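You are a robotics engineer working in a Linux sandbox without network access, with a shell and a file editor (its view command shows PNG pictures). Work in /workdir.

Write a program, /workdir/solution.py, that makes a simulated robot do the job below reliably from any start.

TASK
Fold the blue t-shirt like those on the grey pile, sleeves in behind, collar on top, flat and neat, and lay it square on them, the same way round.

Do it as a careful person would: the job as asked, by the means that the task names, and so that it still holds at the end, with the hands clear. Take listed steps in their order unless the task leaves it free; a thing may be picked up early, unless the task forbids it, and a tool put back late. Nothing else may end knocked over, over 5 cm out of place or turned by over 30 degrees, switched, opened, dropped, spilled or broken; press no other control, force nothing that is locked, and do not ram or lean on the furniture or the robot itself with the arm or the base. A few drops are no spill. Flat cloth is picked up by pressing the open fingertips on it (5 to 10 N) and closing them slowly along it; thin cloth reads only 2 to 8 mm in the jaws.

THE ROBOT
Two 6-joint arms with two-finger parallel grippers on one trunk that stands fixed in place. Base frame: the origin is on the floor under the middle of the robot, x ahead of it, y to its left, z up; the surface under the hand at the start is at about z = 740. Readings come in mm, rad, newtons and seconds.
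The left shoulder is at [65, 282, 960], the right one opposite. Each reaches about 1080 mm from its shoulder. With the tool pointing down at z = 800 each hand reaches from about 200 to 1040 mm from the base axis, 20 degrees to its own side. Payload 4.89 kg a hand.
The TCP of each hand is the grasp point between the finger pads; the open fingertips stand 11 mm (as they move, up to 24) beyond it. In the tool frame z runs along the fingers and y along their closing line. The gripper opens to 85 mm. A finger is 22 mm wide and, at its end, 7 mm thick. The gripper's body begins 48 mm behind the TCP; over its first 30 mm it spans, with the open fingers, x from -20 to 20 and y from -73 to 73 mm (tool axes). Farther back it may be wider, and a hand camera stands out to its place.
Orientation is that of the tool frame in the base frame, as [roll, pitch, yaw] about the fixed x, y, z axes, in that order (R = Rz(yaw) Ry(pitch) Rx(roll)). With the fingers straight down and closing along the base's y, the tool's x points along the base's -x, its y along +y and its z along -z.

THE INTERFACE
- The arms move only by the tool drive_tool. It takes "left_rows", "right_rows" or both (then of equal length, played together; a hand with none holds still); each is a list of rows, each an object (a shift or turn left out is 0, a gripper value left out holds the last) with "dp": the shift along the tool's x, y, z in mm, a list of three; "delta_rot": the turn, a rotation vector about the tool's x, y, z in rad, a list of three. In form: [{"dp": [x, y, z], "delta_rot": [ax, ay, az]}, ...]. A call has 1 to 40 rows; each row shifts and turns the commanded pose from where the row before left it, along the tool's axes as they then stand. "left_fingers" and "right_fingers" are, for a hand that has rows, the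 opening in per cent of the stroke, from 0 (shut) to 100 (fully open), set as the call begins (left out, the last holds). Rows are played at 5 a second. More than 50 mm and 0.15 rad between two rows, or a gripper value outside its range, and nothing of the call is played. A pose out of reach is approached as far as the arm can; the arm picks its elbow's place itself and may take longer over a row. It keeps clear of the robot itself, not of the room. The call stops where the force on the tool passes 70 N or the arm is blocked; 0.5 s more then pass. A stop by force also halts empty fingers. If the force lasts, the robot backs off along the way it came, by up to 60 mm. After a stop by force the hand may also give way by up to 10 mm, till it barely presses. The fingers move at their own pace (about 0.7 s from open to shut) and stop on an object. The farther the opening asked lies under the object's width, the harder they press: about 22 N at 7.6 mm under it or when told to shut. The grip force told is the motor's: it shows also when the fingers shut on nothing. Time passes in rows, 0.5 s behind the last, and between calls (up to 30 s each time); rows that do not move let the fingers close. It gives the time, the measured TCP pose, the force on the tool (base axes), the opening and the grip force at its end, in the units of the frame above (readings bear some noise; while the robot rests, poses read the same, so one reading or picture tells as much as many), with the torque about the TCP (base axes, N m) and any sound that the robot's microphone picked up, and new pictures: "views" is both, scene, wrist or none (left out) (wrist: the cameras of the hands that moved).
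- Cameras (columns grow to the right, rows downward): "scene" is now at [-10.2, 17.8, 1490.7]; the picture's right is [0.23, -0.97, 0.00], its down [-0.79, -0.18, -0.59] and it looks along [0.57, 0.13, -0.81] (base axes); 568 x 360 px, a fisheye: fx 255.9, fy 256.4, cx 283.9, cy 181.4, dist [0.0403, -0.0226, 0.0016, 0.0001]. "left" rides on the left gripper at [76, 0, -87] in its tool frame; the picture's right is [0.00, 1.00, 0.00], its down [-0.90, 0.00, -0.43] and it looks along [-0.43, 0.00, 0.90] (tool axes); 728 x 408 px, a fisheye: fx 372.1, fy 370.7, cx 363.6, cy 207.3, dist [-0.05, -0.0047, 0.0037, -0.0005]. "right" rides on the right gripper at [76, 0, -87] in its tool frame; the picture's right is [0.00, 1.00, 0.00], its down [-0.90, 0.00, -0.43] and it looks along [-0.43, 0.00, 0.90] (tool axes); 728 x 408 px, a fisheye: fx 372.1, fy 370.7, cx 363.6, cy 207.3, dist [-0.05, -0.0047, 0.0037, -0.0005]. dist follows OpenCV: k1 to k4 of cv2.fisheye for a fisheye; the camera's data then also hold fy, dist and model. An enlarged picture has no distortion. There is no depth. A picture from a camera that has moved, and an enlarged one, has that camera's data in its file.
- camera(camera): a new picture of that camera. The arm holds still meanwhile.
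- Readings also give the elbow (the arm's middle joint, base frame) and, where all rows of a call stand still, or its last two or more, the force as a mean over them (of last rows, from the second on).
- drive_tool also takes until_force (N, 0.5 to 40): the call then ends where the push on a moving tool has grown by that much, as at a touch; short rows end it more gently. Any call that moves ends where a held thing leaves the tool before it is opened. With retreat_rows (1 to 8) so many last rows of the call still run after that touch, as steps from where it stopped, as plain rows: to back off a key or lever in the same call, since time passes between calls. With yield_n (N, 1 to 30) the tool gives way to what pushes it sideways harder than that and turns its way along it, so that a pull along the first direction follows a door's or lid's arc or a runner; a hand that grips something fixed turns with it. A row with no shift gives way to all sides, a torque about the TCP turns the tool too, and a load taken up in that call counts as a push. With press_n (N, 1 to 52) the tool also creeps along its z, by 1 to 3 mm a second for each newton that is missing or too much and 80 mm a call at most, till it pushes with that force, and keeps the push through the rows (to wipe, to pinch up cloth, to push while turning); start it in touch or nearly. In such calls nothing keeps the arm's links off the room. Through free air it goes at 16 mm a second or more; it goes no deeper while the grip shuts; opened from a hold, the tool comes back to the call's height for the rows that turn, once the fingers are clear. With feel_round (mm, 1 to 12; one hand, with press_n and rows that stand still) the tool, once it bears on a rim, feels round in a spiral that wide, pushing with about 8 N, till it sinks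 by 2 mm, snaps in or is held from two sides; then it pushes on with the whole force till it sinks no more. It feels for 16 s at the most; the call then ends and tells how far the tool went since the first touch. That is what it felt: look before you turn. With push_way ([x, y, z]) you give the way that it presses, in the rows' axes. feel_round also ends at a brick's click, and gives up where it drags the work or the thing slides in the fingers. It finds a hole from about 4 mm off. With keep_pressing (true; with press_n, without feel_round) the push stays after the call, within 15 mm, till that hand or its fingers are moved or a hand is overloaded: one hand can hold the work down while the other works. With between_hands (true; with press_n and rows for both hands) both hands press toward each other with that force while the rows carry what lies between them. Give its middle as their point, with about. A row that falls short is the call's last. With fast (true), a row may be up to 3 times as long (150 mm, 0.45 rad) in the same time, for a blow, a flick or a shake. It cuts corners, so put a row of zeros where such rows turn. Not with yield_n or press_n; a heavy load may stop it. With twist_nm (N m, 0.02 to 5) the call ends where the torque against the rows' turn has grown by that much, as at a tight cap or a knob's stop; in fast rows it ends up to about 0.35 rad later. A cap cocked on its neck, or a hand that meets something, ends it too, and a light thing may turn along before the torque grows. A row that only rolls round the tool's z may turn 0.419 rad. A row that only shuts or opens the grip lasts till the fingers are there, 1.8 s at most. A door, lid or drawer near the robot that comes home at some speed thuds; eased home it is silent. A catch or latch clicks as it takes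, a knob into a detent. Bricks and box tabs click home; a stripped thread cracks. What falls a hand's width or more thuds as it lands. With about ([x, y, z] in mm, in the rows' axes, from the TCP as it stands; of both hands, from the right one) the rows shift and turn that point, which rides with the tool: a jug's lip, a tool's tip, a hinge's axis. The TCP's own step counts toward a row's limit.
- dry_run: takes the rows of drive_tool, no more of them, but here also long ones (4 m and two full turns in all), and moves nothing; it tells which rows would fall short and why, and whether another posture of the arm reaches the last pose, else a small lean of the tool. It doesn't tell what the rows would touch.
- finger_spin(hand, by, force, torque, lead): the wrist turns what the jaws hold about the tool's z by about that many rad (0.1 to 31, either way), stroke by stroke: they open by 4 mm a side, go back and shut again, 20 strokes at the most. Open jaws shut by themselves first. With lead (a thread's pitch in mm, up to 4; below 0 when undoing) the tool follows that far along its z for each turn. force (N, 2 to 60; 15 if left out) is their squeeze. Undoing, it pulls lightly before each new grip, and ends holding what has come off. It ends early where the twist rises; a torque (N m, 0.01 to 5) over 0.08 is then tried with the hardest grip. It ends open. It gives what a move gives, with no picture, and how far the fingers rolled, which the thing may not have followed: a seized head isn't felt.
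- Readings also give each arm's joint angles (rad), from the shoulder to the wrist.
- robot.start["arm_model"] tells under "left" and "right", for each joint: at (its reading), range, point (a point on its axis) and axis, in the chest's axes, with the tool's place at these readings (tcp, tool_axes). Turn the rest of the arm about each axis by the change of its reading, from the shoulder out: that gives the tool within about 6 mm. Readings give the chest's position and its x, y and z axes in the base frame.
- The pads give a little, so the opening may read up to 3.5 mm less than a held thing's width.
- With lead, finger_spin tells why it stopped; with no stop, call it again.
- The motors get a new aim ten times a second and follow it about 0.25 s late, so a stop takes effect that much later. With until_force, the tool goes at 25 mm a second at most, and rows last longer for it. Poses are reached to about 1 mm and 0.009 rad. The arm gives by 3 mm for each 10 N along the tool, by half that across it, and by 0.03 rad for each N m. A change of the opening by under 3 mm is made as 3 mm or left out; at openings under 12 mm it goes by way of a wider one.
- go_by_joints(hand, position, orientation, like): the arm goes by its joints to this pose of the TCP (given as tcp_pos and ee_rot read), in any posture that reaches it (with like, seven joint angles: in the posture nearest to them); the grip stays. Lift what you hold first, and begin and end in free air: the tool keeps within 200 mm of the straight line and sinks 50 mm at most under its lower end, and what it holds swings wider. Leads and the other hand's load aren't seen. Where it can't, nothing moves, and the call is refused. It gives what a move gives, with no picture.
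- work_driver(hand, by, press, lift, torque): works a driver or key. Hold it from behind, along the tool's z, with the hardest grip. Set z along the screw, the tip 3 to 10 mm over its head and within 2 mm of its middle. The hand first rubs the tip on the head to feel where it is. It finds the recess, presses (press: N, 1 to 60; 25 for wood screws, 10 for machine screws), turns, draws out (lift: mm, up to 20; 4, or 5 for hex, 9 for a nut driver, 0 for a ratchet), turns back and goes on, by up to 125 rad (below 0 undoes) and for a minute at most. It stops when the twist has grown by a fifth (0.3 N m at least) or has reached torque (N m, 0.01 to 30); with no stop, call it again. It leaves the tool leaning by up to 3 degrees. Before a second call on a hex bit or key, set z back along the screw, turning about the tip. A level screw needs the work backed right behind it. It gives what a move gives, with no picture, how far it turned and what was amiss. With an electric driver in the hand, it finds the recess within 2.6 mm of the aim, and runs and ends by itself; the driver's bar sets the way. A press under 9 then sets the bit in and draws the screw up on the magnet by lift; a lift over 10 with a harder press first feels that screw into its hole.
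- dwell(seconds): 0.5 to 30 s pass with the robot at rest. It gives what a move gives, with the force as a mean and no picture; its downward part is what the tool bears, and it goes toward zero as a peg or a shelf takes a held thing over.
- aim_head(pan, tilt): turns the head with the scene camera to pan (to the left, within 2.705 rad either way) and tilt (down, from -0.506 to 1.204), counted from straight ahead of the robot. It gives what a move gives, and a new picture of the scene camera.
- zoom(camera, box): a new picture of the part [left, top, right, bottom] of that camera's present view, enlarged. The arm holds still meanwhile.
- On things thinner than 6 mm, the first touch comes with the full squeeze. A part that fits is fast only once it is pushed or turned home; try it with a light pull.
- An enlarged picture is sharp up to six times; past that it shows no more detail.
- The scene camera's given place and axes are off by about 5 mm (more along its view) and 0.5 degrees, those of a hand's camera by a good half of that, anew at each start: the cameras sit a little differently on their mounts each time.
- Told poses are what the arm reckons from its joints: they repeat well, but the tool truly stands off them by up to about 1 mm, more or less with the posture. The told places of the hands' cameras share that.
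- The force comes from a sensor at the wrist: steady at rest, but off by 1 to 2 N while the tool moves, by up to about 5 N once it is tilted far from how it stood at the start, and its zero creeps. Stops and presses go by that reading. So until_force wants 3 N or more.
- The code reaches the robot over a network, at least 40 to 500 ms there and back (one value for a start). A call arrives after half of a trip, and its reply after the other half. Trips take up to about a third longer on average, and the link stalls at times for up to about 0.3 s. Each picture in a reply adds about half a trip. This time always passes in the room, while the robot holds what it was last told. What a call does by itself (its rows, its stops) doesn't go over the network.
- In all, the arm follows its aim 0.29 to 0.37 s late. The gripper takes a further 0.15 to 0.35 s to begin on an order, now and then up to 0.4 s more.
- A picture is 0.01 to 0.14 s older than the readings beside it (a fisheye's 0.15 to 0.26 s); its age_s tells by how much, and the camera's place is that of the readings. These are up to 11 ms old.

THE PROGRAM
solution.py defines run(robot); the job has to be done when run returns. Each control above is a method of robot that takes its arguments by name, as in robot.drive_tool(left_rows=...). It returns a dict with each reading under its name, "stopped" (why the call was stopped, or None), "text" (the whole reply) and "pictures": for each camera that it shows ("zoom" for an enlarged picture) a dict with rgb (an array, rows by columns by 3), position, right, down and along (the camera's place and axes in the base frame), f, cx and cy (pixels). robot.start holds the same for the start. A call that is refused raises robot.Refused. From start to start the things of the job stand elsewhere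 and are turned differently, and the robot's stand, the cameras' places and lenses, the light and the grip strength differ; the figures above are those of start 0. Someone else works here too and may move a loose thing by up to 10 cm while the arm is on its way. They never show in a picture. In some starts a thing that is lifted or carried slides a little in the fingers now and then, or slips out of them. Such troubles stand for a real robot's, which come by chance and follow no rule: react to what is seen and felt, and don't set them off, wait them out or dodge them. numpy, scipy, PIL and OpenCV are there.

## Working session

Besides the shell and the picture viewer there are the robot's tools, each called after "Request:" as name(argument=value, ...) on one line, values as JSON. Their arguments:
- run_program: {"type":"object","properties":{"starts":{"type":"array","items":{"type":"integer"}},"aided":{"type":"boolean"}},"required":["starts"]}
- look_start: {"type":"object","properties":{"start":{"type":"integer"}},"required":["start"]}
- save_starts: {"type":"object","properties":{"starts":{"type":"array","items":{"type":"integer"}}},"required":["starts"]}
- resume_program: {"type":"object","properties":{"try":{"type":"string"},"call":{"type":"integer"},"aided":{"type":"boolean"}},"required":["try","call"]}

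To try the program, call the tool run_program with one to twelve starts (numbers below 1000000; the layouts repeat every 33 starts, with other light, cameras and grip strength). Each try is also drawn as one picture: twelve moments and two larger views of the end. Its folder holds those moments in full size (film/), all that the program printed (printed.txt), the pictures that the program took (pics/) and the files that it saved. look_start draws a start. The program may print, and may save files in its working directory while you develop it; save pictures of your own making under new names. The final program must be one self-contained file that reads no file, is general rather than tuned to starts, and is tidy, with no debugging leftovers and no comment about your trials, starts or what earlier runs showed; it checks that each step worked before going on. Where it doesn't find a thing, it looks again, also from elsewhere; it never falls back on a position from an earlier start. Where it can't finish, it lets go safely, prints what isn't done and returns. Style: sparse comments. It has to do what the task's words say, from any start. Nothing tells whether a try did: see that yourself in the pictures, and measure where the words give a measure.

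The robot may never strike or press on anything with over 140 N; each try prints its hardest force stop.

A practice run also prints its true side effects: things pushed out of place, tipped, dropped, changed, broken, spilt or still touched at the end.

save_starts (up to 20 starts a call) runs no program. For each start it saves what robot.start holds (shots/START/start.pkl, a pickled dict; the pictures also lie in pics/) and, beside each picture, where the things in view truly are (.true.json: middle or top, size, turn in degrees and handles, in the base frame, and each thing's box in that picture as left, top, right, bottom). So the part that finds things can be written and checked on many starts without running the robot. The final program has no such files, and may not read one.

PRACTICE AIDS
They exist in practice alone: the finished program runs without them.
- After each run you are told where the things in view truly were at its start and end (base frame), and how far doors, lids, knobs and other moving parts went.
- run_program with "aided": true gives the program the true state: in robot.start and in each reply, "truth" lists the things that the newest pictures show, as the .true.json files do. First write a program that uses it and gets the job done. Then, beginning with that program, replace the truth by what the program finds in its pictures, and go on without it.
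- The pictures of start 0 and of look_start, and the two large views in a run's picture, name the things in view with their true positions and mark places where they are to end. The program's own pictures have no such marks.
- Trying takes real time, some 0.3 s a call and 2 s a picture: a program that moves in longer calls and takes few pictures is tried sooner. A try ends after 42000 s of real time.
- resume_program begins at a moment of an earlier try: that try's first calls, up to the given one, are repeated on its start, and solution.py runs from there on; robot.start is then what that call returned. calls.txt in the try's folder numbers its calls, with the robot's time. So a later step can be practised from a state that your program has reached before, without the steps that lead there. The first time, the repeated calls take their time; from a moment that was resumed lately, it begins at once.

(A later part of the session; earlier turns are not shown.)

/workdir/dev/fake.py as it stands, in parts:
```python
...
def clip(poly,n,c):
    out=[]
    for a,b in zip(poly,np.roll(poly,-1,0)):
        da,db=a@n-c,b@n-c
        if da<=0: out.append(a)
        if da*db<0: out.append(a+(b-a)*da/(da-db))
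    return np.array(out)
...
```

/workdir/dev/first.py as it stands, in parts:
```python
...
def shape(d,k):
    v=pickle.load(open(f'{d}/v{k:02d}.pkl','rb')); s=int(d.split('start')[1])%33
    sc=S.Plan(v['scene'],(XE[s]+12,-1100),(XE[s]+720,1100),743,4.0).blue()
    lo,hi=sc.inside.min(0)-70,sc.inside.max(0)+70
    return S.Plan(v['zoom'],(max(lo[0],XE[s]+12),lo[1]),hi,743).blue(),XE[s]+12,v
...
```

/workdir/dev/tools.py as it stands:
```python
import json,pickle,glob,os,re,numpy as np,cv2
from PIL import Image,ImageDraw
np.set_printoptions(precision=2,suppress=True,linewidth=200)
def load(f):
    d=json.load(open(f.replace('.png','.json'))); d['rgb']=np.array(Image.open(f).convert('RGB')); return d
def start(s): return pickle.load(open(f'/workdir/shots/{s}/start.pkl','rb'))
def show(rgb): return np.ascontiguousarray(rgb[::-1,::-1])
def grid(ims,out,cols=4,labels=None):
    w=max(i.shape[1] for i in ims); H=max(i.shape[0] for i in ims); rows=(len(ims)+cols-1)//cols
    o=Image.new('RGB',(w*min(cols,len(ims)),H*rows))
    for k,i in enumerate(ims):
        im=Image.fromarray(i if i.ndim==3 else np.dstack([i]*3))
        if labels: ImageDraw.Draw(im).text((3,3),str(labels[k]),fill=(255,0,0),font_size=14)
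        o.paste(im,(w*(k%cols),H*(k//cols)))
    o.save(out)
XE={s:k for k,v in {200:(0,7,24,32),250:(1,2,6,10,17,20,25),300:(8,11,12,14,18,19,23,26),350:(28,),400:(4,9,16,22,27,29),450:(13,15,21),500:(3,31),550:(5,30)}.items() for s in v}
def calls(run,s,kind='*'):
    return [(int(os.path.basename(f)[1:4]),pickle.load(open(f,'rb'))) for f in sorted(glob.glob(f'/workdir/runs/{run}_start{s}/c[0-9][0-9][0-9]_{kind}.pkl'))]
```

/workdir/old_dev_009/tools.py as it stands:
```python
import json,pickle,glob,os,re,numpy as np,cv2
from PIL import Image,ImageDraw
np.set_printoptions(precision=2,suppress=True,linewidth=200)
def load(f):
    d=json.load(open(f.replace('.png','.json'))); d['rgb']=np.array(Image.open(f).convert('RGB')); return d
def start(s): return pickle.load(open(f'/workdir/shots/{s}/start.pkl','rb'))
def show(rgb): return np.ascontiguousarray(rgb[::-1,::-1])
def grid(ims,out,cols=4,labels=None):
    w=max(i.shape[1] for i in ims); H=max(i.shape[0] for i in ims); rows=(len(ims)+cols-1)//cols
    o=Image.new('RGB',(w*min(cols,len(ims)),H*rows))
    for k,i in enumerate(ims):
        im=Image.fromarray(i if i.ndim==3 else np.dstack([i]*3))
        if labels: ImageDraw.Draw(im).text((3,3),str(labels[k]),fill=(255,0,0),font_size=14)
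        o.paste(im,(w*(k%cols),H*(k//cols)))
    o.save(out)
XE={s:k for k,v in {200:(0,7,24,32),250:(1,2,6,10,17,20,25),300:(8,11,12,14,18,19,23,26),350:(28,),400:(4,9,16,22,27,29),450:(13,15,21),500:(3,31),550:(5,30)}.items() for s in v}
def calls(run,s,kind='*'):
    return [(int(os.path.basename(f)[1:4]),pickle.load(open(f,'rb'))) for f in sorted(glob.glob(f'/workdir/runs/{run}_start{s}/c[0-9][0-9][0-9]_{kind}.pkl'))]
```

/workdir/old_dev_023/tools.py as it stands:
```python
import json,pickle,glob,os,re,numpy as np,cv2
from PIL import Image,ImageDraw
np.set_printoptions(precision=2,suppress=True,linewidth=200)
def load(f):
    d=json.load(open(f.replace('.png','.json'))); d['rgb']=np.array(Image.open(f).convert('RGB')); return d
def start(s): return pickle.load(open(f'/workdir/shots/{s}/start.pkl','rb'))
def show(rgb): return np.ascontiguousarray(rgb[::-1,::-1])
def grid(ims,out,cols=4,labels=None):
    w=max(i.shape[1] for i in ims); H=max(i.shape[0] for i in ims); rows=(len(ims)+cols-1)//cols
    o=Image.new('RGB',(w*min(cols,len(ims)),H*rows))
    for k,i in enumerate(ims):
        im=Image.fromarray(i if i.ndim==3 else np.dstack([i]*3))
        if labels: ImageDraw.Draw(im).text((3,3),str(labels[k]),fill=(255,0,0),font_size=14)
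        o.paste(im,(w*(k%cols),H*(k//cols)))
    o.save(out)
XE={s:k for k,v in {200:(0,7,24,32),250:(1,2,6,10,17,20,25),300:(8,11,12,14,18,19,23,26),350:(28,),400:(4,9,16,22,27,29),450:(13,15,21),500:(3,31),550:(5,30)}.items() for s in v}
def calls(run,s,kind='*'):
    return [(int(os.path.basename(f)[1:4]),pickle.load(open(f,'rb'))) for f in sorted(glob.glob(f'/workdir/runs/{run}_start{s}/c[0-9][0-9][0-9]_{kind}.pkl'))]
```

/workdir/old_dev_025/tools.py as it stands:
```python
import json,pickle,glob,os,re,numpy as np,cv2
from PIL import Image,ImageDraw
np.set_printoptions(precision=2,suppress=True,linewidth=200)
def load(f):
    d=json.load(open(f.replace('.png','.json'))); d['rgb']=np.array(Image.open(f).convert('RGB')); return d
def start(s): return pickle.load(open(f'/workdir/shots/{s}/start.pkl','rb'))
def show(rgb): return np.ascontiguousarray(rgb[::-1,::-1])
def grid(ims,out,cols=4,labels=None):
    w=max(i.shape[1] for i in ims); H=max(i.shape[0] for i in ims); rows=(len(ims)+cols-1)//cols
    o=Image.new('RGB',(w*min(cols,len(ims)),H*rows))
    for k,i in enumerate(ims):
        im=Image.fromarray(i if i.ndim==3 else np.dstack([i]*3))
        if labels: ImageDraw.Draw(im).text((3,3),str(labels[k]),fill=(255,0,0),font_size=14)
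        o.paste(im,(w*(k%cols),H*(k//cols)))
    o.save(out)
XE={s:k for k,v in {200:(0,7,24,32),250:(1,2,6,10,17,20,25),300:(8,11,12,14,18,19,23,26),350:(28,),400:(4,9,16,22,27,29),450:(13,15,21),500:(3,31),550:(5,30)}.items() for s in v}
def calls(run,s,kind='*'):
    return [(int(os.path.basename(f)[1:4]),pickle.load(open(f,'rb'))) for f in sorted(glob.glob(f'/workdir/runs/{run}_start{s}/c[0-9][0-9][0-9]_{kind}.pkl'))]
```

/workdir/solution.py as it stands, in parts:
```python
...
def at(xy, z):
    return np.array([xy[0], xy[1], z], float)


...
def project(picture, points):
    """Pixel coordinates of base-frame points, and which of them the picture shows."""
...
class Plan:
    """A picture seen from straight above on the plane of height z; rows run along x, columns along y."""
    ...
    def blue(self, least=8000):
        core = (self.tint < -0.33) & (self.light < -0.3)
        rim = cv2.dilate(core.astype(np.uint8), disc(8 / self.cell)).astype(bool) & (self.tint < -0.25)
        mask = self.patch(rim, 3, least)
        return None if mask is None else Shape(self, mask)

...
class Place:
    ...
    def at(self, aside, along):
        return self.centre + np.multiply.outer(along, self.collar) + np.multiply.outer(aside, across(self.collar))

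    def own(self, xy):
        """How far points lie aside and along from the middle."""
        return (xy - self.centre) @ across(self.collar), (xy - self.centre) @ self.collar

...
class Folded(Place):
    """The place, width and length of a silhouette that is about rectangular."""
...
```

Request:
run_program(starts=[133,134,137,140,141,146,148,153,156,159,162,163])

```text
start 133: the program ran to its end; ended at 589 s after 203 calls; force stops 0; side effects: none; picture: runs/029_start133/film.png
truly, at the start (base frame, mm): blue work t-shirt middle [515.0, -427.0, 779.0], its own corners (two of the hem, then the upper outer ends) [[382.0, -427.0, 742.0], [465.0, -424.0, 742.0], [525.0, -496.0, 741.0], [400.0, -338.0, 741.0]], the middle of its top edge [632.0, -397.0, 742.0], 14% lying open; white washing tub middle [685.0, 190.0, 775.0], turned -4.0 degrees
truly, at the end (base frame, mm): blue work t-shirt middle [496.0, -897.0, 791.0], its own corners (two of the hem, then the upper outer ends) [[622.0, -828.0, 787.0], [646.0, -931.0, 783.0], [571.0, -861.0, 797.0], [610.0, -924.0, 791.0]], the middle of its top edge [683.0, -891.0, 781.0], 29% lying open
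Folding anew: its size is off
On the pile: 302 x 373 mm, edges within 18 mm of the pile's
The blue shirt lies folded on the pile

start 134: the program ran to its end; ended at 933 s after 338 calls; force stops 0; side effects: none; picture: runs/029_start134/film.png
truly, at the start (base frame, mm): blue work t-shirt middle [486.0, 25.0, 779.0], its own corners (two of the hem, then the upper outer ends) [[378.0, 102.0, 742.0], [447.0, 56.0, 742.0], [454.0, -37.0, 741.0], [444.0, 164.0, 741.0]], the middle of its top edge [599.0, -20.0, 742.0], 14% lying open; folded work t-shirt middle [570.0, -281.0, 769.0], turned -93.0 degrees; folded work t-shirt middle [587.0, -282.0, 749.0], turned -96.0 degrees
truly, at the end (base frame, mm): blue work t-shirt middle [546.0, -273.0, 791.0], its own corners (two of the hem, then the upper outer ends) [[715.0, -239.0, 781.0], [688.0, -343.0, 794.0], [642.0, -232.0, 805.0], [620.0, -260.0, 798.0]], the middle of its top edge [721.0, -272.0, 781.0], 28% lying open
Folding anew: it is not square
Trying again: the shirt is not where it was seen
Trying again: the shirt slipped from the fingers
On the pile: 290 x 354 mm, edges within 17 mm of the pile's
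The blue shirt lies folded on the pile

start 137: the program ran to its end; ended at 1482 s after 553 calls; force stops 0; side effects: none; picture: runs/029_start137/film.png
truly, at the start (base frame, mm): blue work t-shirt middle [774.0, -152.0, 779.0], its own corners (two of the hem, then the upper outer ends) [[652.0, -100.0, 742.0], [729.0, -129.0, 742.0], [757.0, -219.0, 741.0], [702.0, -25.0, 741.0]], the middle of its top edge [894.0, -169.0, 742.0], 14% lying open
truly, at the end (base frame, mm): blue work t-shirt middle [837.0, -528.0, 791.0], its own corners (two of the hem, then the upper outer ends) [[993.0, -488.0, 783.0], [988.0, -558.0, 786.0], [916.0, -500.0, 797.0], [925.0, -572.0, 793.0]], the middle of its top edge [1007.0, -499.0, 781.0], 27% lying open
Folding anew: its size is off
Trying again: the shirt slipped from the fingers
On the pile: 301 x 354 mm, edges within 14 mm of the pile's
Folding anew: its collar does not show in the middle
On the pile: 299 x 358 mm, edges within 9 mm of the pile's
The blue shirt lies folded on the pile

start 140: the program ran to its end; ended at 361 s after 139 calls; force stops 0; side effects: none; picture: runs/029_start140/film.png
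truly, at the start (base frame, mm): blue work t-shirt middle [549.0, 87.0, 779.0], its own corners (two of the hem, then the upper outer ends) [[421.0, 123.0, 742.0], [501.0, 103.0, 742.0], [540.0, 18.0, 741.0], [461.0, 203.0, 741.0]], the middle of its top edge [670.0, 85.0, 742.0], 14% lying open; folded work t-shirt middle [515.0, -427.0, 769.0], turned -89.0 degrees; folded work t-shirt middle [532.0, -423.0, 749.0], turned -92.0 degrees
truly, at the end (base frame, mm): blue work t-shirt middle [498.0, -408.0, 793.0], its own corners (two of the hem, then the upper outer ends) [[615.0, -384.0, 785.0], [649.0, -474.0, 784.0], [576.0, -335.0, 804.0], [577.0, -433.0, 784.0]], the middle of its top edge [682.0, -409.0, 781.0], 27% lying open
On the pile: 282 x 365 mm, edges within 6 mm of the pile's
The blue shirt lies folded on the pile

start 141: the program ran to its end; ended at 467 s after 184 calls; force stops 0; side effects: none; picture: runs/029_start141/film.png
truly, at the start (base frame, mm): blue work t-shirt middle [654.0, -30.0, 779.0], its own corners (two of the hem, then the upper outer ends) [[547.0, 48.0, 742.0], [615.0, 1.0, 742.0], [622.0, -92.0, 741.0], [613.0, 109.0, 741.0]], the middle of its top edge [767.0, -75.0, 742.0], 14% lying open; folded work t-shirt middle [649.0, -305.0, 769.0], turned -107.0 degrees; folded work t-shirt middle [663.0, -297.0, 749.0], turned -109.0 degrees
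truly, at the end (base frame, mm): blue work t-shirt middle [624.0, -295.0, 793.0], its own corners (two of the hem, then the upper outer ends) [[753.0, -296.0, 784.0], [706.0, -405.0, 787.0], [688.0, -325.0, 784.0], [673.0, -397.0, 798.0]], the middle of its top edge [790.0, -380.0, 781.0], 28% lying open
On the pile: 288 x 370 mm, edges within 11 mm of the pile's
The blue shirt lies folded on the pile

start 146: the program ran to its end; ended at 1676 s after 625 calls; force stops 0; side effects: none; picture: runs/029_start146/film.png
truly, at the start (base frame, mm): blue work t-shirt middle [488.0, 159.0, 779.0], its own corners (two of the hem, then the upper outer ends) [[370.0, 219.0, 742.0], [445.0, 184.0, 742.0], [467.0, 93.0, 741.0], [426.0, 290.0, 741.0]], the middle of its top edge [607.0, 133.0, 742.0], 14% lying open; folded work t-shirt middle [569.0, -362.0, 769.0], turned -84.0 degrees; folded work t-shirt middle [584.0, -351.0, 749.0], turned -87.0 degrees
truly, at the end (base frame, mm): blue work t-shirt middle [544.0, -368.0, 793.0], its own corners (two of the hem, then the upper outer ends) [[689.0, -325.0, 786.0], [686.0, -418.0, 781.0], [616.0, -339.0, 800.0], [637.0, -406.0, 797.0]], the middle of its top edge [728.0, -342.0, 783.0], 28% lying open
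Trying again: stopped in row 12 (right hand): the held thing left the tool; the commanded pose is now the measured one
On the pile: 293 x 370 mm, edges within 15 mm of the pile's
The blue shirt lies folded on the pile

start 148: the program ran to its end; ended at 336 s after 127 calls; force stops 0; side effects: none; picture: runs/029_start148/film.png
truly, at the start (base frame, mm): blue work t-shirt middle [661.0, 53.0, 779.0], its own corners (two of the hem, then the upper outer ends) [[529.0, 56.0, 742.0], [611.0, 57.0, 742.0], [670.0, -16.0, 741.0], [548.0, 144.0, 741.0]], the middle of its top edge [780.0, 80.0, 742.0], 14% lying open; folded work t-shirt middle [659.0, -391.0, 769.0], turned -69.0 degrees; folded work t-shirt middle [669.0, -386.0, 749.0], turned -72.0 degrees
truly, at the end (base frame, mm): blue work t-shirt middle [651.0, -379.0, 792.0], its own corners (two of the hem, then the upper outer ends) [[765.0, -262.0, 788.0], [796.0, -374.0, 781.0], [713.0, -329.0, 800.0], [732.0, -396.0, 806.0]], the middle of its top edge [817.0, -303.0, 781.0], 27% lying open
Trying again: stopped in row 9 (left hand): the held thing left the tool; the commanded pose is now the measured one
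On the pile: 288 x 362 mm, edges within 8 mm of the pile's
The blue shirt lies folded on the pile

start 153: the program ran to its end; ended at 367 s after 149 calls; force stops 0; side effects: none; picture: runs/029_start153/film.png
truly, at the start (base frame, mm): blue work t-shirt middle [747.0, 15.0, 779.0], its own corners (two of the hem, then the upper outer ends) [[621.0, 55.0, 742.0], [700.0, 33.0, 742.0], [737.0, -54.0, 741.0], [663.0, 134.0, 741.0]], the middle of its top edge [868.0, 9.0, 742.0], 14% lying open; folded work t-shirt middle [751.0, -502.0, 769.0], turned -82.0 degrees; folded work t-shirt middle [765.0, -489.0, 749.0], turned -85.0 degrees
truly, at the end (base frame, mm): blue work t-shirt middle [714.0, -481.0, 792.0], its own corners (two of the hem, then the upper outer ends) [[832.0, -385.0, 797.0], [869.0, -509.0, 781.0], [794.0, -399.0, 802.0], [786.0, -473.0, 784.0]], the middle of its top edge [898.0, -454.0, 781.0], 28% lying open
On the pile: 302 x 366 mm, edges within 11 mm of the pile's
The blue shirt lies folded on the pile

start 156: the program ran to its end; ended at 276 s after 119 calls; force stops 0; side effects: none; picture: runs/029_start156/film.png
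truly, at the start (base frame, mm): blue work t-shirt middle [382.0, 90.0, 779.0], its own corners (two of the hem, then the upper outer ends) [[269.0, 160.0, 742.0], [341.0, 119.0, 742.0], [354.0, 26.0, 741.0], [330.0, 226.0, 741.0]], the middle of its top edge [498.0, 54.0, 742.0], 14% lying open; folded work t-shirt middle [413.0, -235.0, 769.0], turned -92.0 degrees; folded work t-shirt middle [430.0, -234.0, 749.0], turned -94.0 degrees; white washing tub middle [635.0, 740.0, 775.0], turned -4.0 degrees
truly, at the end (base frame, mm): blue work t-shirt middle [412.0, -215.0, 792.0], its own corners (two of the hem, then the upper outer ends) [[549.0, -143.0, 787.0], [561.0, -285.0, 783.0], [503.0, -292.0, 806.0], [520.0, -200.0, 793.0]], the middle of its top edge [576.0, -233.0, 781.0], 27% lying open
On the pile: 302 x 354 mm, edges within 13 mm of the pile's
The blue shirt lies folded on the pile

start 159: the program ran to its end; ended at 1191 s after 450 calls; force stops 0; side effects: none; picture: runs/029_start159/film.png
truly, at the start (base frame, mm): blue work t-shirt middle [666.0, -25.0, 779.0], its own corners (two of the hem, then the upper outer ends) [[545.0, 29.0, 742.0], [622.0, -3.0, 742.0], [647.0, -92.0, 741.0], [597.0, 102.0, 741.0]], the middle of its top edge [786.0, -46.0, 742.0], 14% lying open; folded work t-shirt middle [703.0, -369.0, 769.0], turned -107.0 degrees; folded work t-shirt middle [717.0, -362.0, 749.0], turned -109.0 degrees
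truly, at the end (base frame, mm): blue work t-shirt middle [662.0, -359.0, 791.0], its own corners (two of the hem, then the upper outer ends) [[823.0, -347.0, 783.0], [793.0, -463.0, 782.0], [748.0, -328.0, 798.0], [747.0, -394.0, 796.0]], the middle of its top edge [823.0, -438.0, 781.0], 28% lying open
On the pile: 320 x 358 mm, edges within 21 mm of the pile's
Folding anew: its size is off
Trying again: the shirt slipped from the fingers
Folding anew: its size is off
On the pile: 294 x 372 mm, edges within 20 mm of the pile's
The blue shirt lies folded on the pile

start 162: the program ran to its end; ended at 1623 s after 476 calls; force stops 0; side effects: none; picture: runs/029_start162/film.png
truly, at the start (base frame, mm): blue work t-shirt middle [787.0, 198.0, 779.0], its own corners (two of the hem, then the upper outer ends) [[688.0, 286.0, 742.0], [751.0, 233.0, 742.0], [749.0, 140.0, 741.0], [759.0, 341.0, 741.0]], the middle of its top edge [895.0, 143.0, 742.0], 14% lying open; folded work t-shirt middle [853.0, -223.0, 769.0], turned -100.0 degrees; folded work t-shirt middle [869.0, -222.0, 749.0], turned -102.0 degrees
truly, at the end (base frame, mm): blue work t-shirt middle [839.0, -199.0, 792.0], its own corners (two of the hem, then the upper outer ends) [[983.0, -185.0, 788.0], [983.0, -251.0, 781.0], [944.0, -154.0, 801.0], [896.0, -226.0, 797.0]], the middle of its top edge [1011.0, -248.0, 781.0], 27% lying open
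Trying again: stopped in row 8 (left hand): the held thing left the tool; the commanded pose is now the measured one
On the pile: 314 x 359 mm, edges within 19 mm of the pile's
Folding anew: its size is off
On the pile: 287 x 359 mm, edges within 8 mm of the pile's
The blue shirt lies folded on the pile

start 163: the program ran to its end; ended at 736 s after 293 calls; force stops 0; side effects: none; picture: runs/029_start163/film.png
truly, at the start (base frame, mm): blue work t-shirt middle [734.0, -321.0, 779.0], its own corners (two of the hem, then the upper outer ends) [[628.0, -241.0, 742.0], [696.0, -289.0, 742.0], [700.0, -382.0, 741.0], [696.0, -181.0, 741.0]], the middle of its top edge [846.0, -368.0, 742.0], 14% lying open; folded work t-shirt middle [844.0, -658.0, 769.0], turned -107.0 degrees; folded work t-shirt middle [858.0, -649.0, 749.0], turned -110.0 degrees
truly, at the end (base frame, mm): blue work t-shirt middle [823.0, -635.0, 793.0], its own corners (two of the hem, then the upper outer ends) [[976.0, -643.0, 784.0], [942.0, -758.0, 791.0], [903.0, -645.0, 789.0], [876.0, -713.0, 810.0]], the middle of its top edge [988.0, -694.0, 781.0], 27% lying open
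Folding anew: its size is off
On the pile: 293 x 356 mm, edges within 12 mm of the pile's
The blue shirt lies folded on the pile
```

```bash
cd /workdir/dev && cat ends.py && python ends.py 029 133 134 137 140 141 146 148 153 156 159 162 163; ls ../runs/029_start133/film
```

```text
"""Last hand-camera picture of each try, seen from above. usage: ends.py run starts..."""
import sys; sys.path.insert(0,'/workdir/dev'); sys.path.insert(0,'/workdir')
from tools import *
import solution as S
run=sys.argv[1]; ims=[]; labs=[]
for s in sys.argv[2:]:
    fs=sorted(glob.glob(f'/workdir/runs/{run}_start{s}/pics/*_left.png')+glob.glob(f'/workdir/runs/{run}_start{s}/pics/*_right.png'),key=lambda f:int(os.path.basename(f).split('_')[0]))
    p=load(fs[-1]); pos=np.array(p['position']); al=np.array(p['along']); c=(pos+al*(787-pos[2])/al[2])[:2]
    sh=S.Plan(p,c-420,c+420,787).blue()
    if sh is None: continue
    c=sh.centre; pl=S.Plan(p,c-270,c+270,787,1.3); sh=pl.blue(); f=S.Folded(sh); a,b=f.own(sh.points)
    print(s,os.path.basename(fs[-1]),'centre',f.centre,'head %.1f'%np.degrees(S.heading(f.collar)),'ptp %.0f x %.0f'%(np.ptp(a),np.ptp(b)),'w %.0f l %.0f notch %.1f'%(f.width,f.length,f.notch),f.fault((250,322),(336,408)))
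    im=np.clip(pl.rgb.astype(float)*1.5,0,255).astype(np.uint8); ims.append(show(im)); labs.append(s)
grid(ims,'/workdir/pics/a.png',4,labs)
133 236_right.png centre [ 516.16 -897.9 ] head 7.2 ptp 304 x 375 w 284 l 372 notch 18.2 None
134 370_right.png centre [ 558.89 -278.29] head -4.1 ptp 291 x 358 w 281 l 354 notch 17.5 None
137 584_right.png centre [ 844.05 -532.48] head 5.4 ptp 300 x 360 w 276 l 359 notch 14.8 None
140 164_right.png centre [ 513.7  -407.05] head 0.2 ptp 286 x 367 w 270 l 368 notch 17.4 None
141 214_right.png centre [ 648.76 -306.12] head -25.8 ptp 292 x 370 w 280 l 369 notch 16.2 None
146 655_right.png centre [ 561.9  -370.57] head 7.2 ptp 296 x 371 w 278 l 368 notch 13.8 None
148 150_right.png centre [ 669.28 -373.48] head 20.7 ptp 289 x 364 w 275 l 363 notch 14.4 None
153 173_right.png centre [ 728.78 -475.84] head 13.3 ptp 304 x 370 w 280 l 364 notch 17.6 None
156 142_right.png centre [ 418.92 -212.15] head 1.6 ptp 304 x 359 w 277 l 352 notch 17.6 None
159 479_right.png centre [ 673.77 -360.67] head -18.7 ptp 301 x 368 w 287 l 362 notch 14.6 its collar does not show in the middle
162 506_right.png centre [ 849.73 -207.38] head -11.2 ptp 288 x 361 w 271 l 360 notch 17.0 None
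163 323_right.png centre [ 838.29 -637.16] head -18.2 ptp 302 x 356 w 272 l 356 notch 17.2 None
00_0s.png
01_26s.png
02_58s.png
03_96s.png
04_139s.png
05_192s.png
06_288s.png
07_378s.png
08_445s.png
09_501s.png
10_559s.png
11_589s.png
```

View /workdir/pics/a.png

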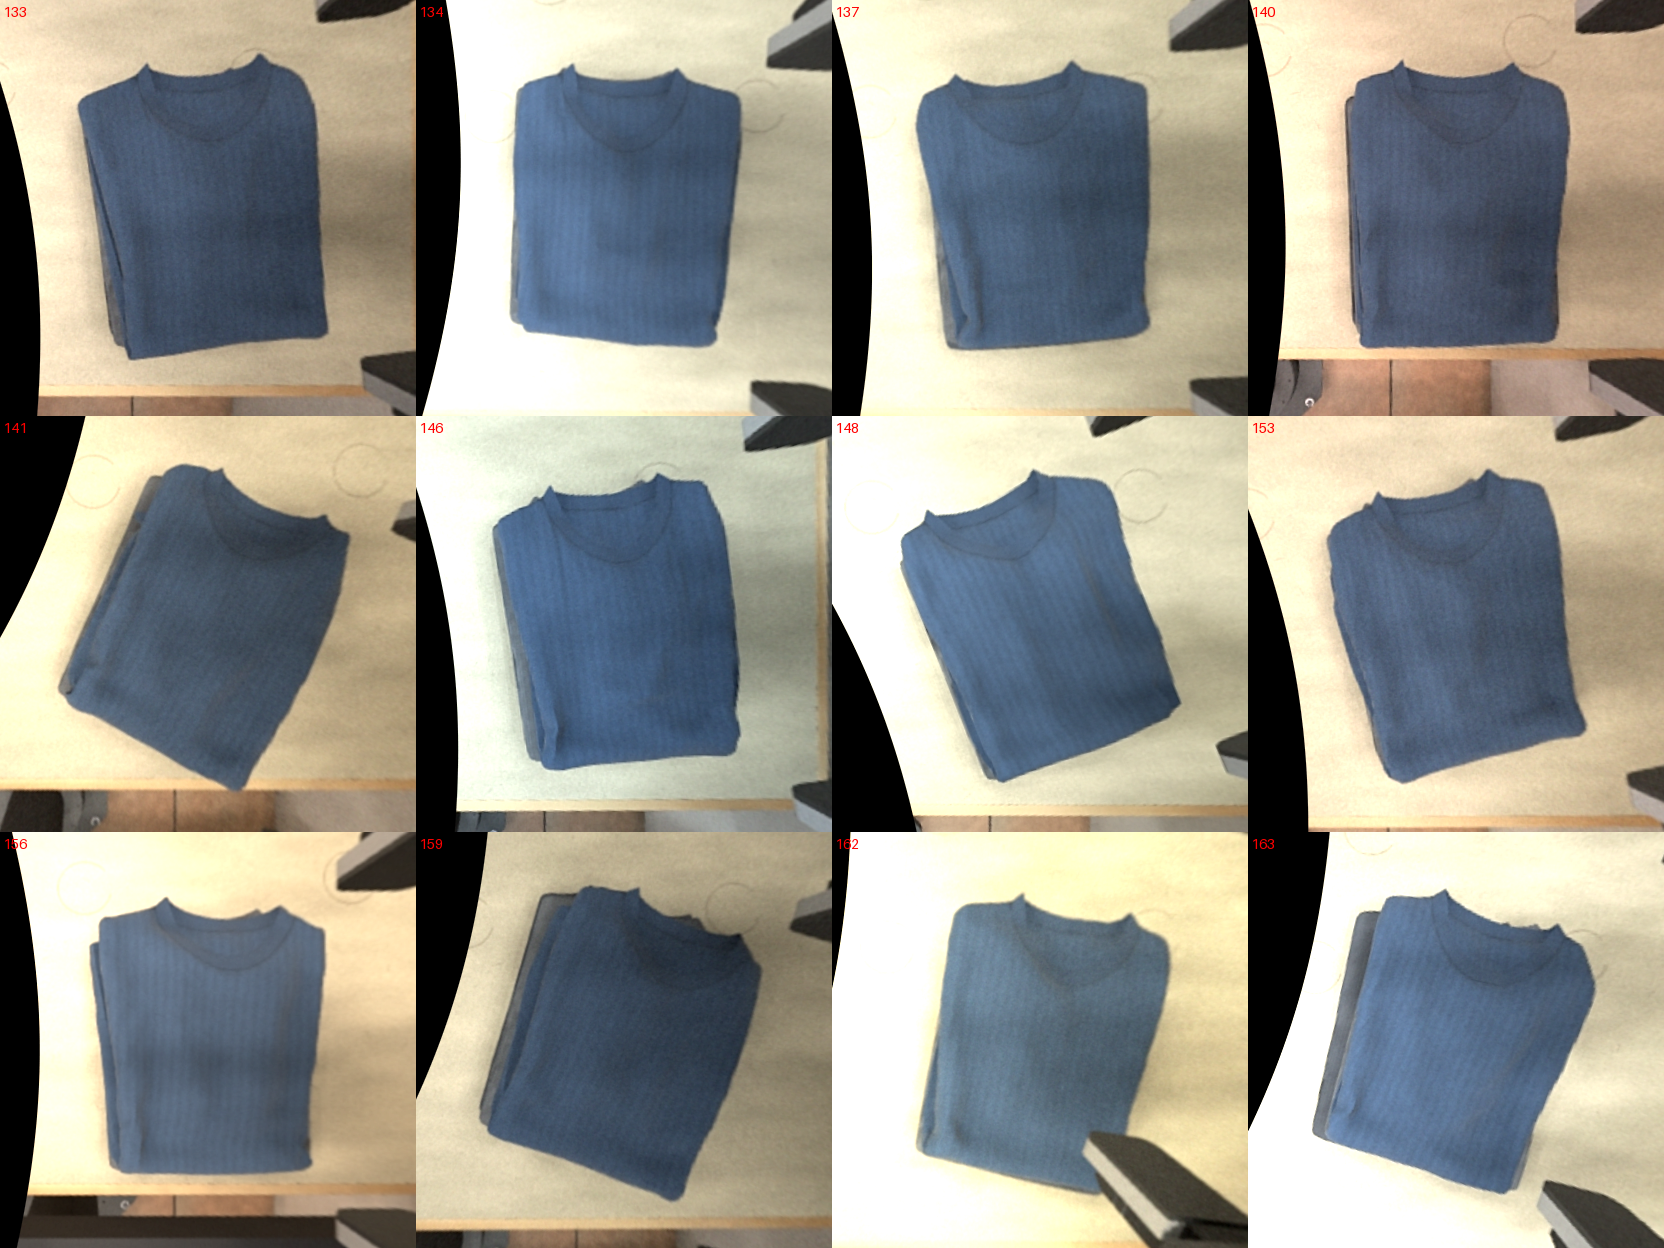

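View /workdir/runs/029_start159/film.png

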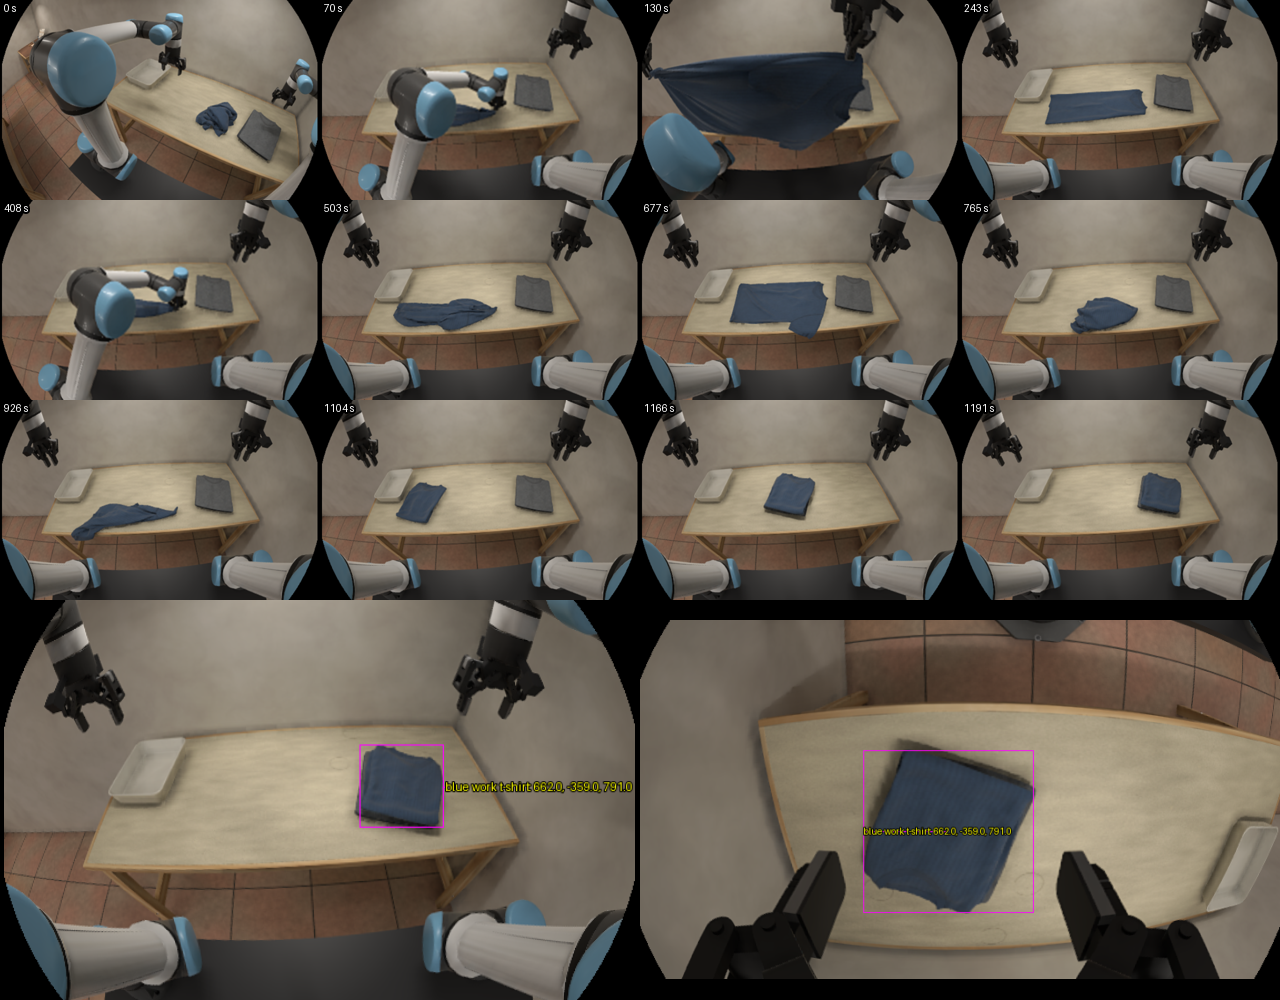

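```bash
cd /workdir && python -c "
from PIL import Image
print(Image.open('runs/029_start159/film.png').size, Image.open('runs/029_start159/film/'+sorted(__import__('os').listdir('runs/029_start159/film'))[-1]).size)"; ls runs/029_start159 runs/029_start159/pics | tail -12; tail -12 runs/029_start159/calls.txt | cut -c1-200; cat dev/tools.py
```

```text
(1280, 1000) (640, 400)
470_left.json
470_left.png
476_right.json
476_right.png
477_scene.json
477_scene.png
478_zoom.json
478_zoom.png
479_right.json
479_right.png
480_scene.json
480_scene.png
439 1166.1 s zoom
440 1168.4 s drive_tool
441 1170.4 s drive_tool
442 1172.2 s drive_tool
443 1173.4 s drive_tool
444 1176.0 s drive_tool
445 1181.5 s drive_tool
446 1183.7 s drive_tool
447 1186.0 s drive_tool
448 1186.3 s zoom
449 1188.7 s drive_tool
450 1190.8 s drive_tool
import json,pickle,glob,os,re,numpy as np,cv2
from PIL import Image,ImageDraw
np.set_printoptions(precision=2,suppress=True,linewidth=200)
def load(f):
    d=json.load(open(f.replace('.png','.json'))); d['rgb']=np.array(Image.open(f).convert('RGB')); return d
def start(s): return pickle.load(open(f'/workdir/shots/{s}/start.pkl','rb'))
def show(rgb): return np.ascontiguousarray(rgb[::-1,::-1])
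def grid(ims,out,cols=4,labels=None):
    w=max(i.shape[1] for i in ims); H=max(i.shape[0] for i in ims); rows=(len(ims)+cols-1)//cols
    o=Image.new('RGB',(w*min(cols,len(ims)),H*rows))
    for k,i in enumerate(ims):
        im=Image.fromarray(i if i.ndim==3 else np.dstack([i]*3))
        if labels: ImageDraw.Draw(im).text((3,3),str(labels[k]),fill=(255,0,0),font_size=14)
        o.paste(im,(w*(k%cols),H*(k//cols)))
    o.save(out)
XE={s:k for k,v in {200:(0,7,24,32),250:(1,2,6,10,17,20,25),300:(8,11,12,14,18,19,23,26),350:(28,),400:(4,9,16,22,27,29),450:(13,15,21),500:(3,31),550:(5,30)}.items() for s in v}
def calls(run,s,kind='*'):
    return [(int(os.path.basename(f)[1:4]),pickle.load(open(f,'rb'))) for f in sorted(glob.glob(f'/workdir/runs/{run}_start{s}/c[0-9][0-9][0-9]_{kind}.pkl'))]
```

```bash
cd /workdir/dev && cat > ends2.py <<'E'
import sys; sys.path.insert(0,'/workdir/dev')
from tools import *
run=sys.argv[1]; ims=[]; labs=[]
for s in sys.argv[2:]:
    im=np.array(Image.open(f'/workdir/runs/{run}_start{s}/film.png').convert('RGB'))[600:,640:]
    m=(im[...,0]>230)&(im[...,1]<40)&(im[...,2]>230)
    fs=sorted(glob.glob(f'/workdir/runs/{run}_start{s}/pics/*_zoom.png'),key=lambda f:int(os.path.basename(f).split('_')[0]))
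    z=np.array(Image.open(fs[-1]).convert('RGB')); k=320/max(z.shape[:2]); ims.append(np.clip(cv2.resize(z,None,fx=k,fy=k,interpolation=cv2.INTER_AREA)*1.4,0,255).astype(np.uint8)); labs.append(s)
    if m.any():
        ys,xs=np.nonzero(m); cy,cx=(ys.min()+ys.max())//2,(xs.min()+xs.max())//2
        c=np.pad(im,((120,120),(120,120),(0,0)))[cy:cy+240,cx:cx+240]
    else: c=im
    ims.append(np.clip(cv2.resize(c,(320,320),interpolation=cv2.INTER_CUBIC)*1.4,0,255).astype(np.uint8)); labs.append(s)
grid(ims,'/workdir/pics/b.png',6,labs)
E
python ends2.py 029 133 134 137 140 141 146 148 153 156 159 162 163
```

```text
(no output)
```

View /workdir/pics/b.png

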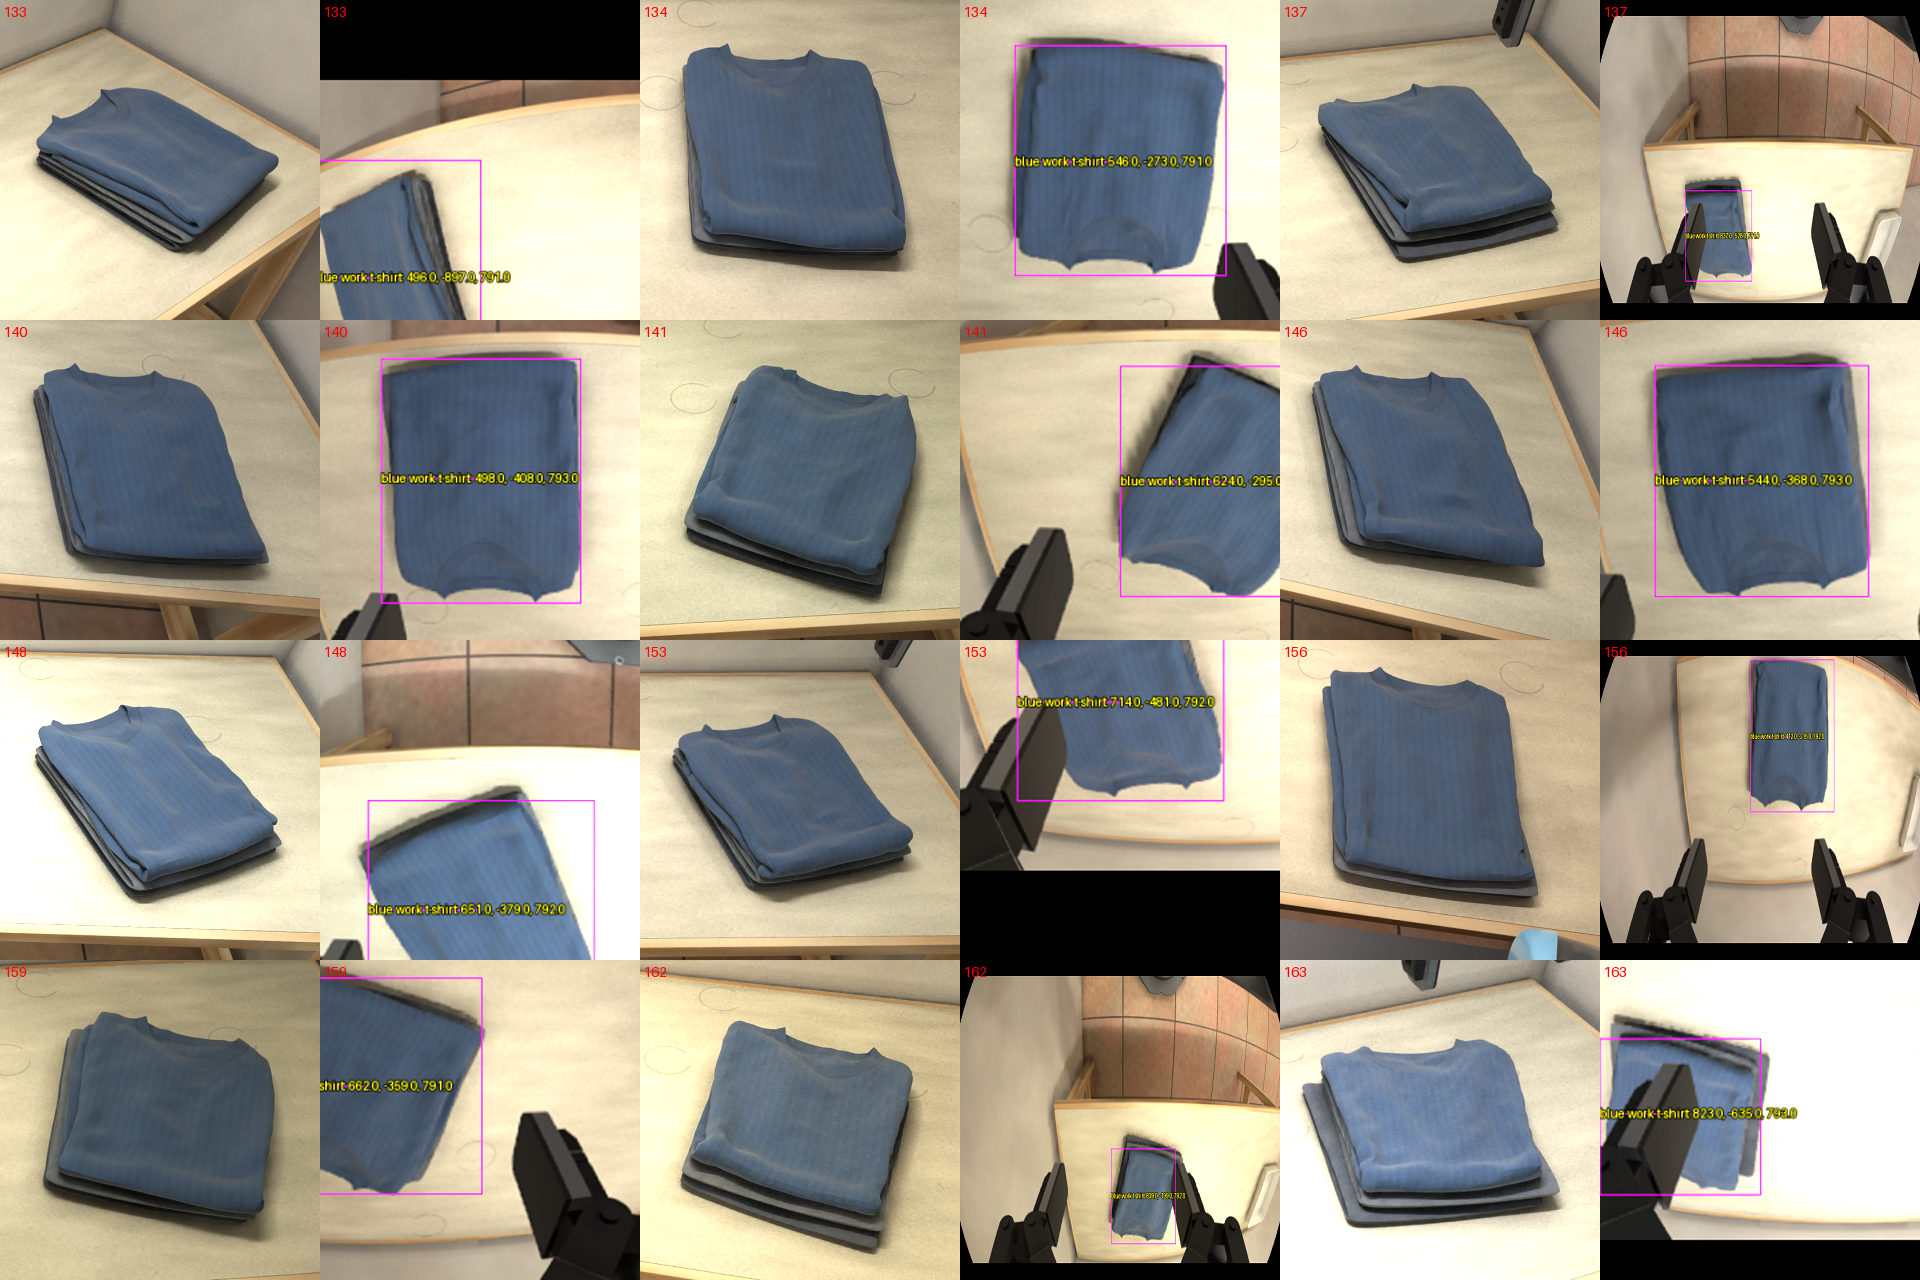

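```bash
cd /workdir/dev && cat > ends3.py <<'E'
"""End state in the shirt's own axes, 1.4 px a mm, ticks every 10 mm. usage: ends3.py run starts..."""
import sys; sys.path.insert(0,'/workdir/dev'); sys.path.insert(0,'/workdir')
from tools import *
import solution as S
run=sys.argv[1]; ims=[]; labs=[]; K=1.4
for s in sys.argv[2:]:
    fs=sorted(glob.glob(f'/workdir/runs/{run}_start{s}/pics/*_left.png')+glob.glob(f'/workdir/runs/{run}_start{s}/pics/*_right.png'),key=lambda f:int(os.path.basename(f).split('_')[0]))
    p=load(fs[-1]); pos=np.array(p['position']); al=np.array(p['along']); c=(pos+al*(789-pos[2])/al[2])[:2]
    c=S.Plan(p,c-420,c+420,789).blue().centre; sh=S.Plan(p,c-270,c+270,789,1.3).blue(); f=S.Folded(sh); a,b=f.own(sh.points)
    neck=(b>f.length/2-45)&(np.abs(a)<115); pk=[a[q][np.argmax(b[q]-.15*np.abs(np.abs(a[q])-75))] for q in (neck&(a>20),neck&(a<-20))]
    print(s,'size %.0f x %.0f'%(np.ptp(a),np.ptp(b)),'beyond median side: left %.0f right %.0f fold end %.0f'%(a.max()-f.width/2,-a.min()-f.width/2,-b.min()-f.length/2),'collar off %.0f'%(np.mean(pk)-(a.max()+a.min())/2),'camera aside %.0f'%f.own(pos[:2])[0])
    B,A=np.mgrid[215:-215:-1/K,195:-195:-1/K]; u,v,_=S.project(p,np.dstack([f.at(A,B),np.full(A.shape,789)]))
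    im=cv2.remap(p['rgb'],u,v,cv2.INTER_CUBIC).astype(float); im=np.clip(im*110/im[200:400,200:350].mean(),0,255).astype(np.uint8)
    for y in (140,60,-40,-140):
        for x in list(range(110,190,10))+list(range(-180,-100,10)):
            X,Y=int((195-x)*K),int((215-y)*K); cv2.line(im,(X,Y-4-4*(abs(x)==150)),(X,Y+4),(255,40,40),1)
    cv2.line(im,(int(195*K),10),(int(195*K),150),(255,255,0),1)
    ims.append(im); labs.append(s)
grid(ims[:6],'/workdir/pics/a.png',3,labs[:6]); len(ims)>6 and grid(ims[6:],'/workdir/pics/b.png',3,labs[6:])
E
python ends3.py 029 133 141 146 156 159 163 134 137 140 148 153 162
```

```text
133 size 303 x 374 beyond median side: left 9 right 11 fold end 3 collar off -14 camera aside 167
141 size 292 x 369 beyond median side: left 8 right 6 fold end 5 collar off -3 camera aside 175
146 size 296 x 370 beyond median side: left 15 right 3 fold end 6 collar off -1 camera aside 167
156 size 303 x 357 beyond median side: left 12 right 15 fold end 2 collar off -20 camera aside 159
159 size 299 x 366 beyond median side: left 9 right 4 fold end 5 collar off -25 camera aside 168
163 size 300 x 355 beyond median side: left 15 right 13 fold end 2 collar off -2 camera aside 152
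134 size 290 x 357 beyond median side: left 5 right 5 fold end 3 collar off 10 camera aside 152
137 size 299 x 360 beyond median side: left 15 right 9 fold end 2 collar off 17 camera aside 164
140 size 285 x 367 beyond median side: left 4 right 12 fold end 2 collar off 1 camera aside 161
148 size 288 x 363 beyond median side: left 5 right 10 fold end 3 collar off 14 camera aside 172
153 size 303 x 370 beyond median side: left 10 right 13 fold end 8 collar off -9 camera aside 155
162 size 287 x 359 beyond median side: left 9 right 8 fold end 2 collar off -10 camera aside 156
```

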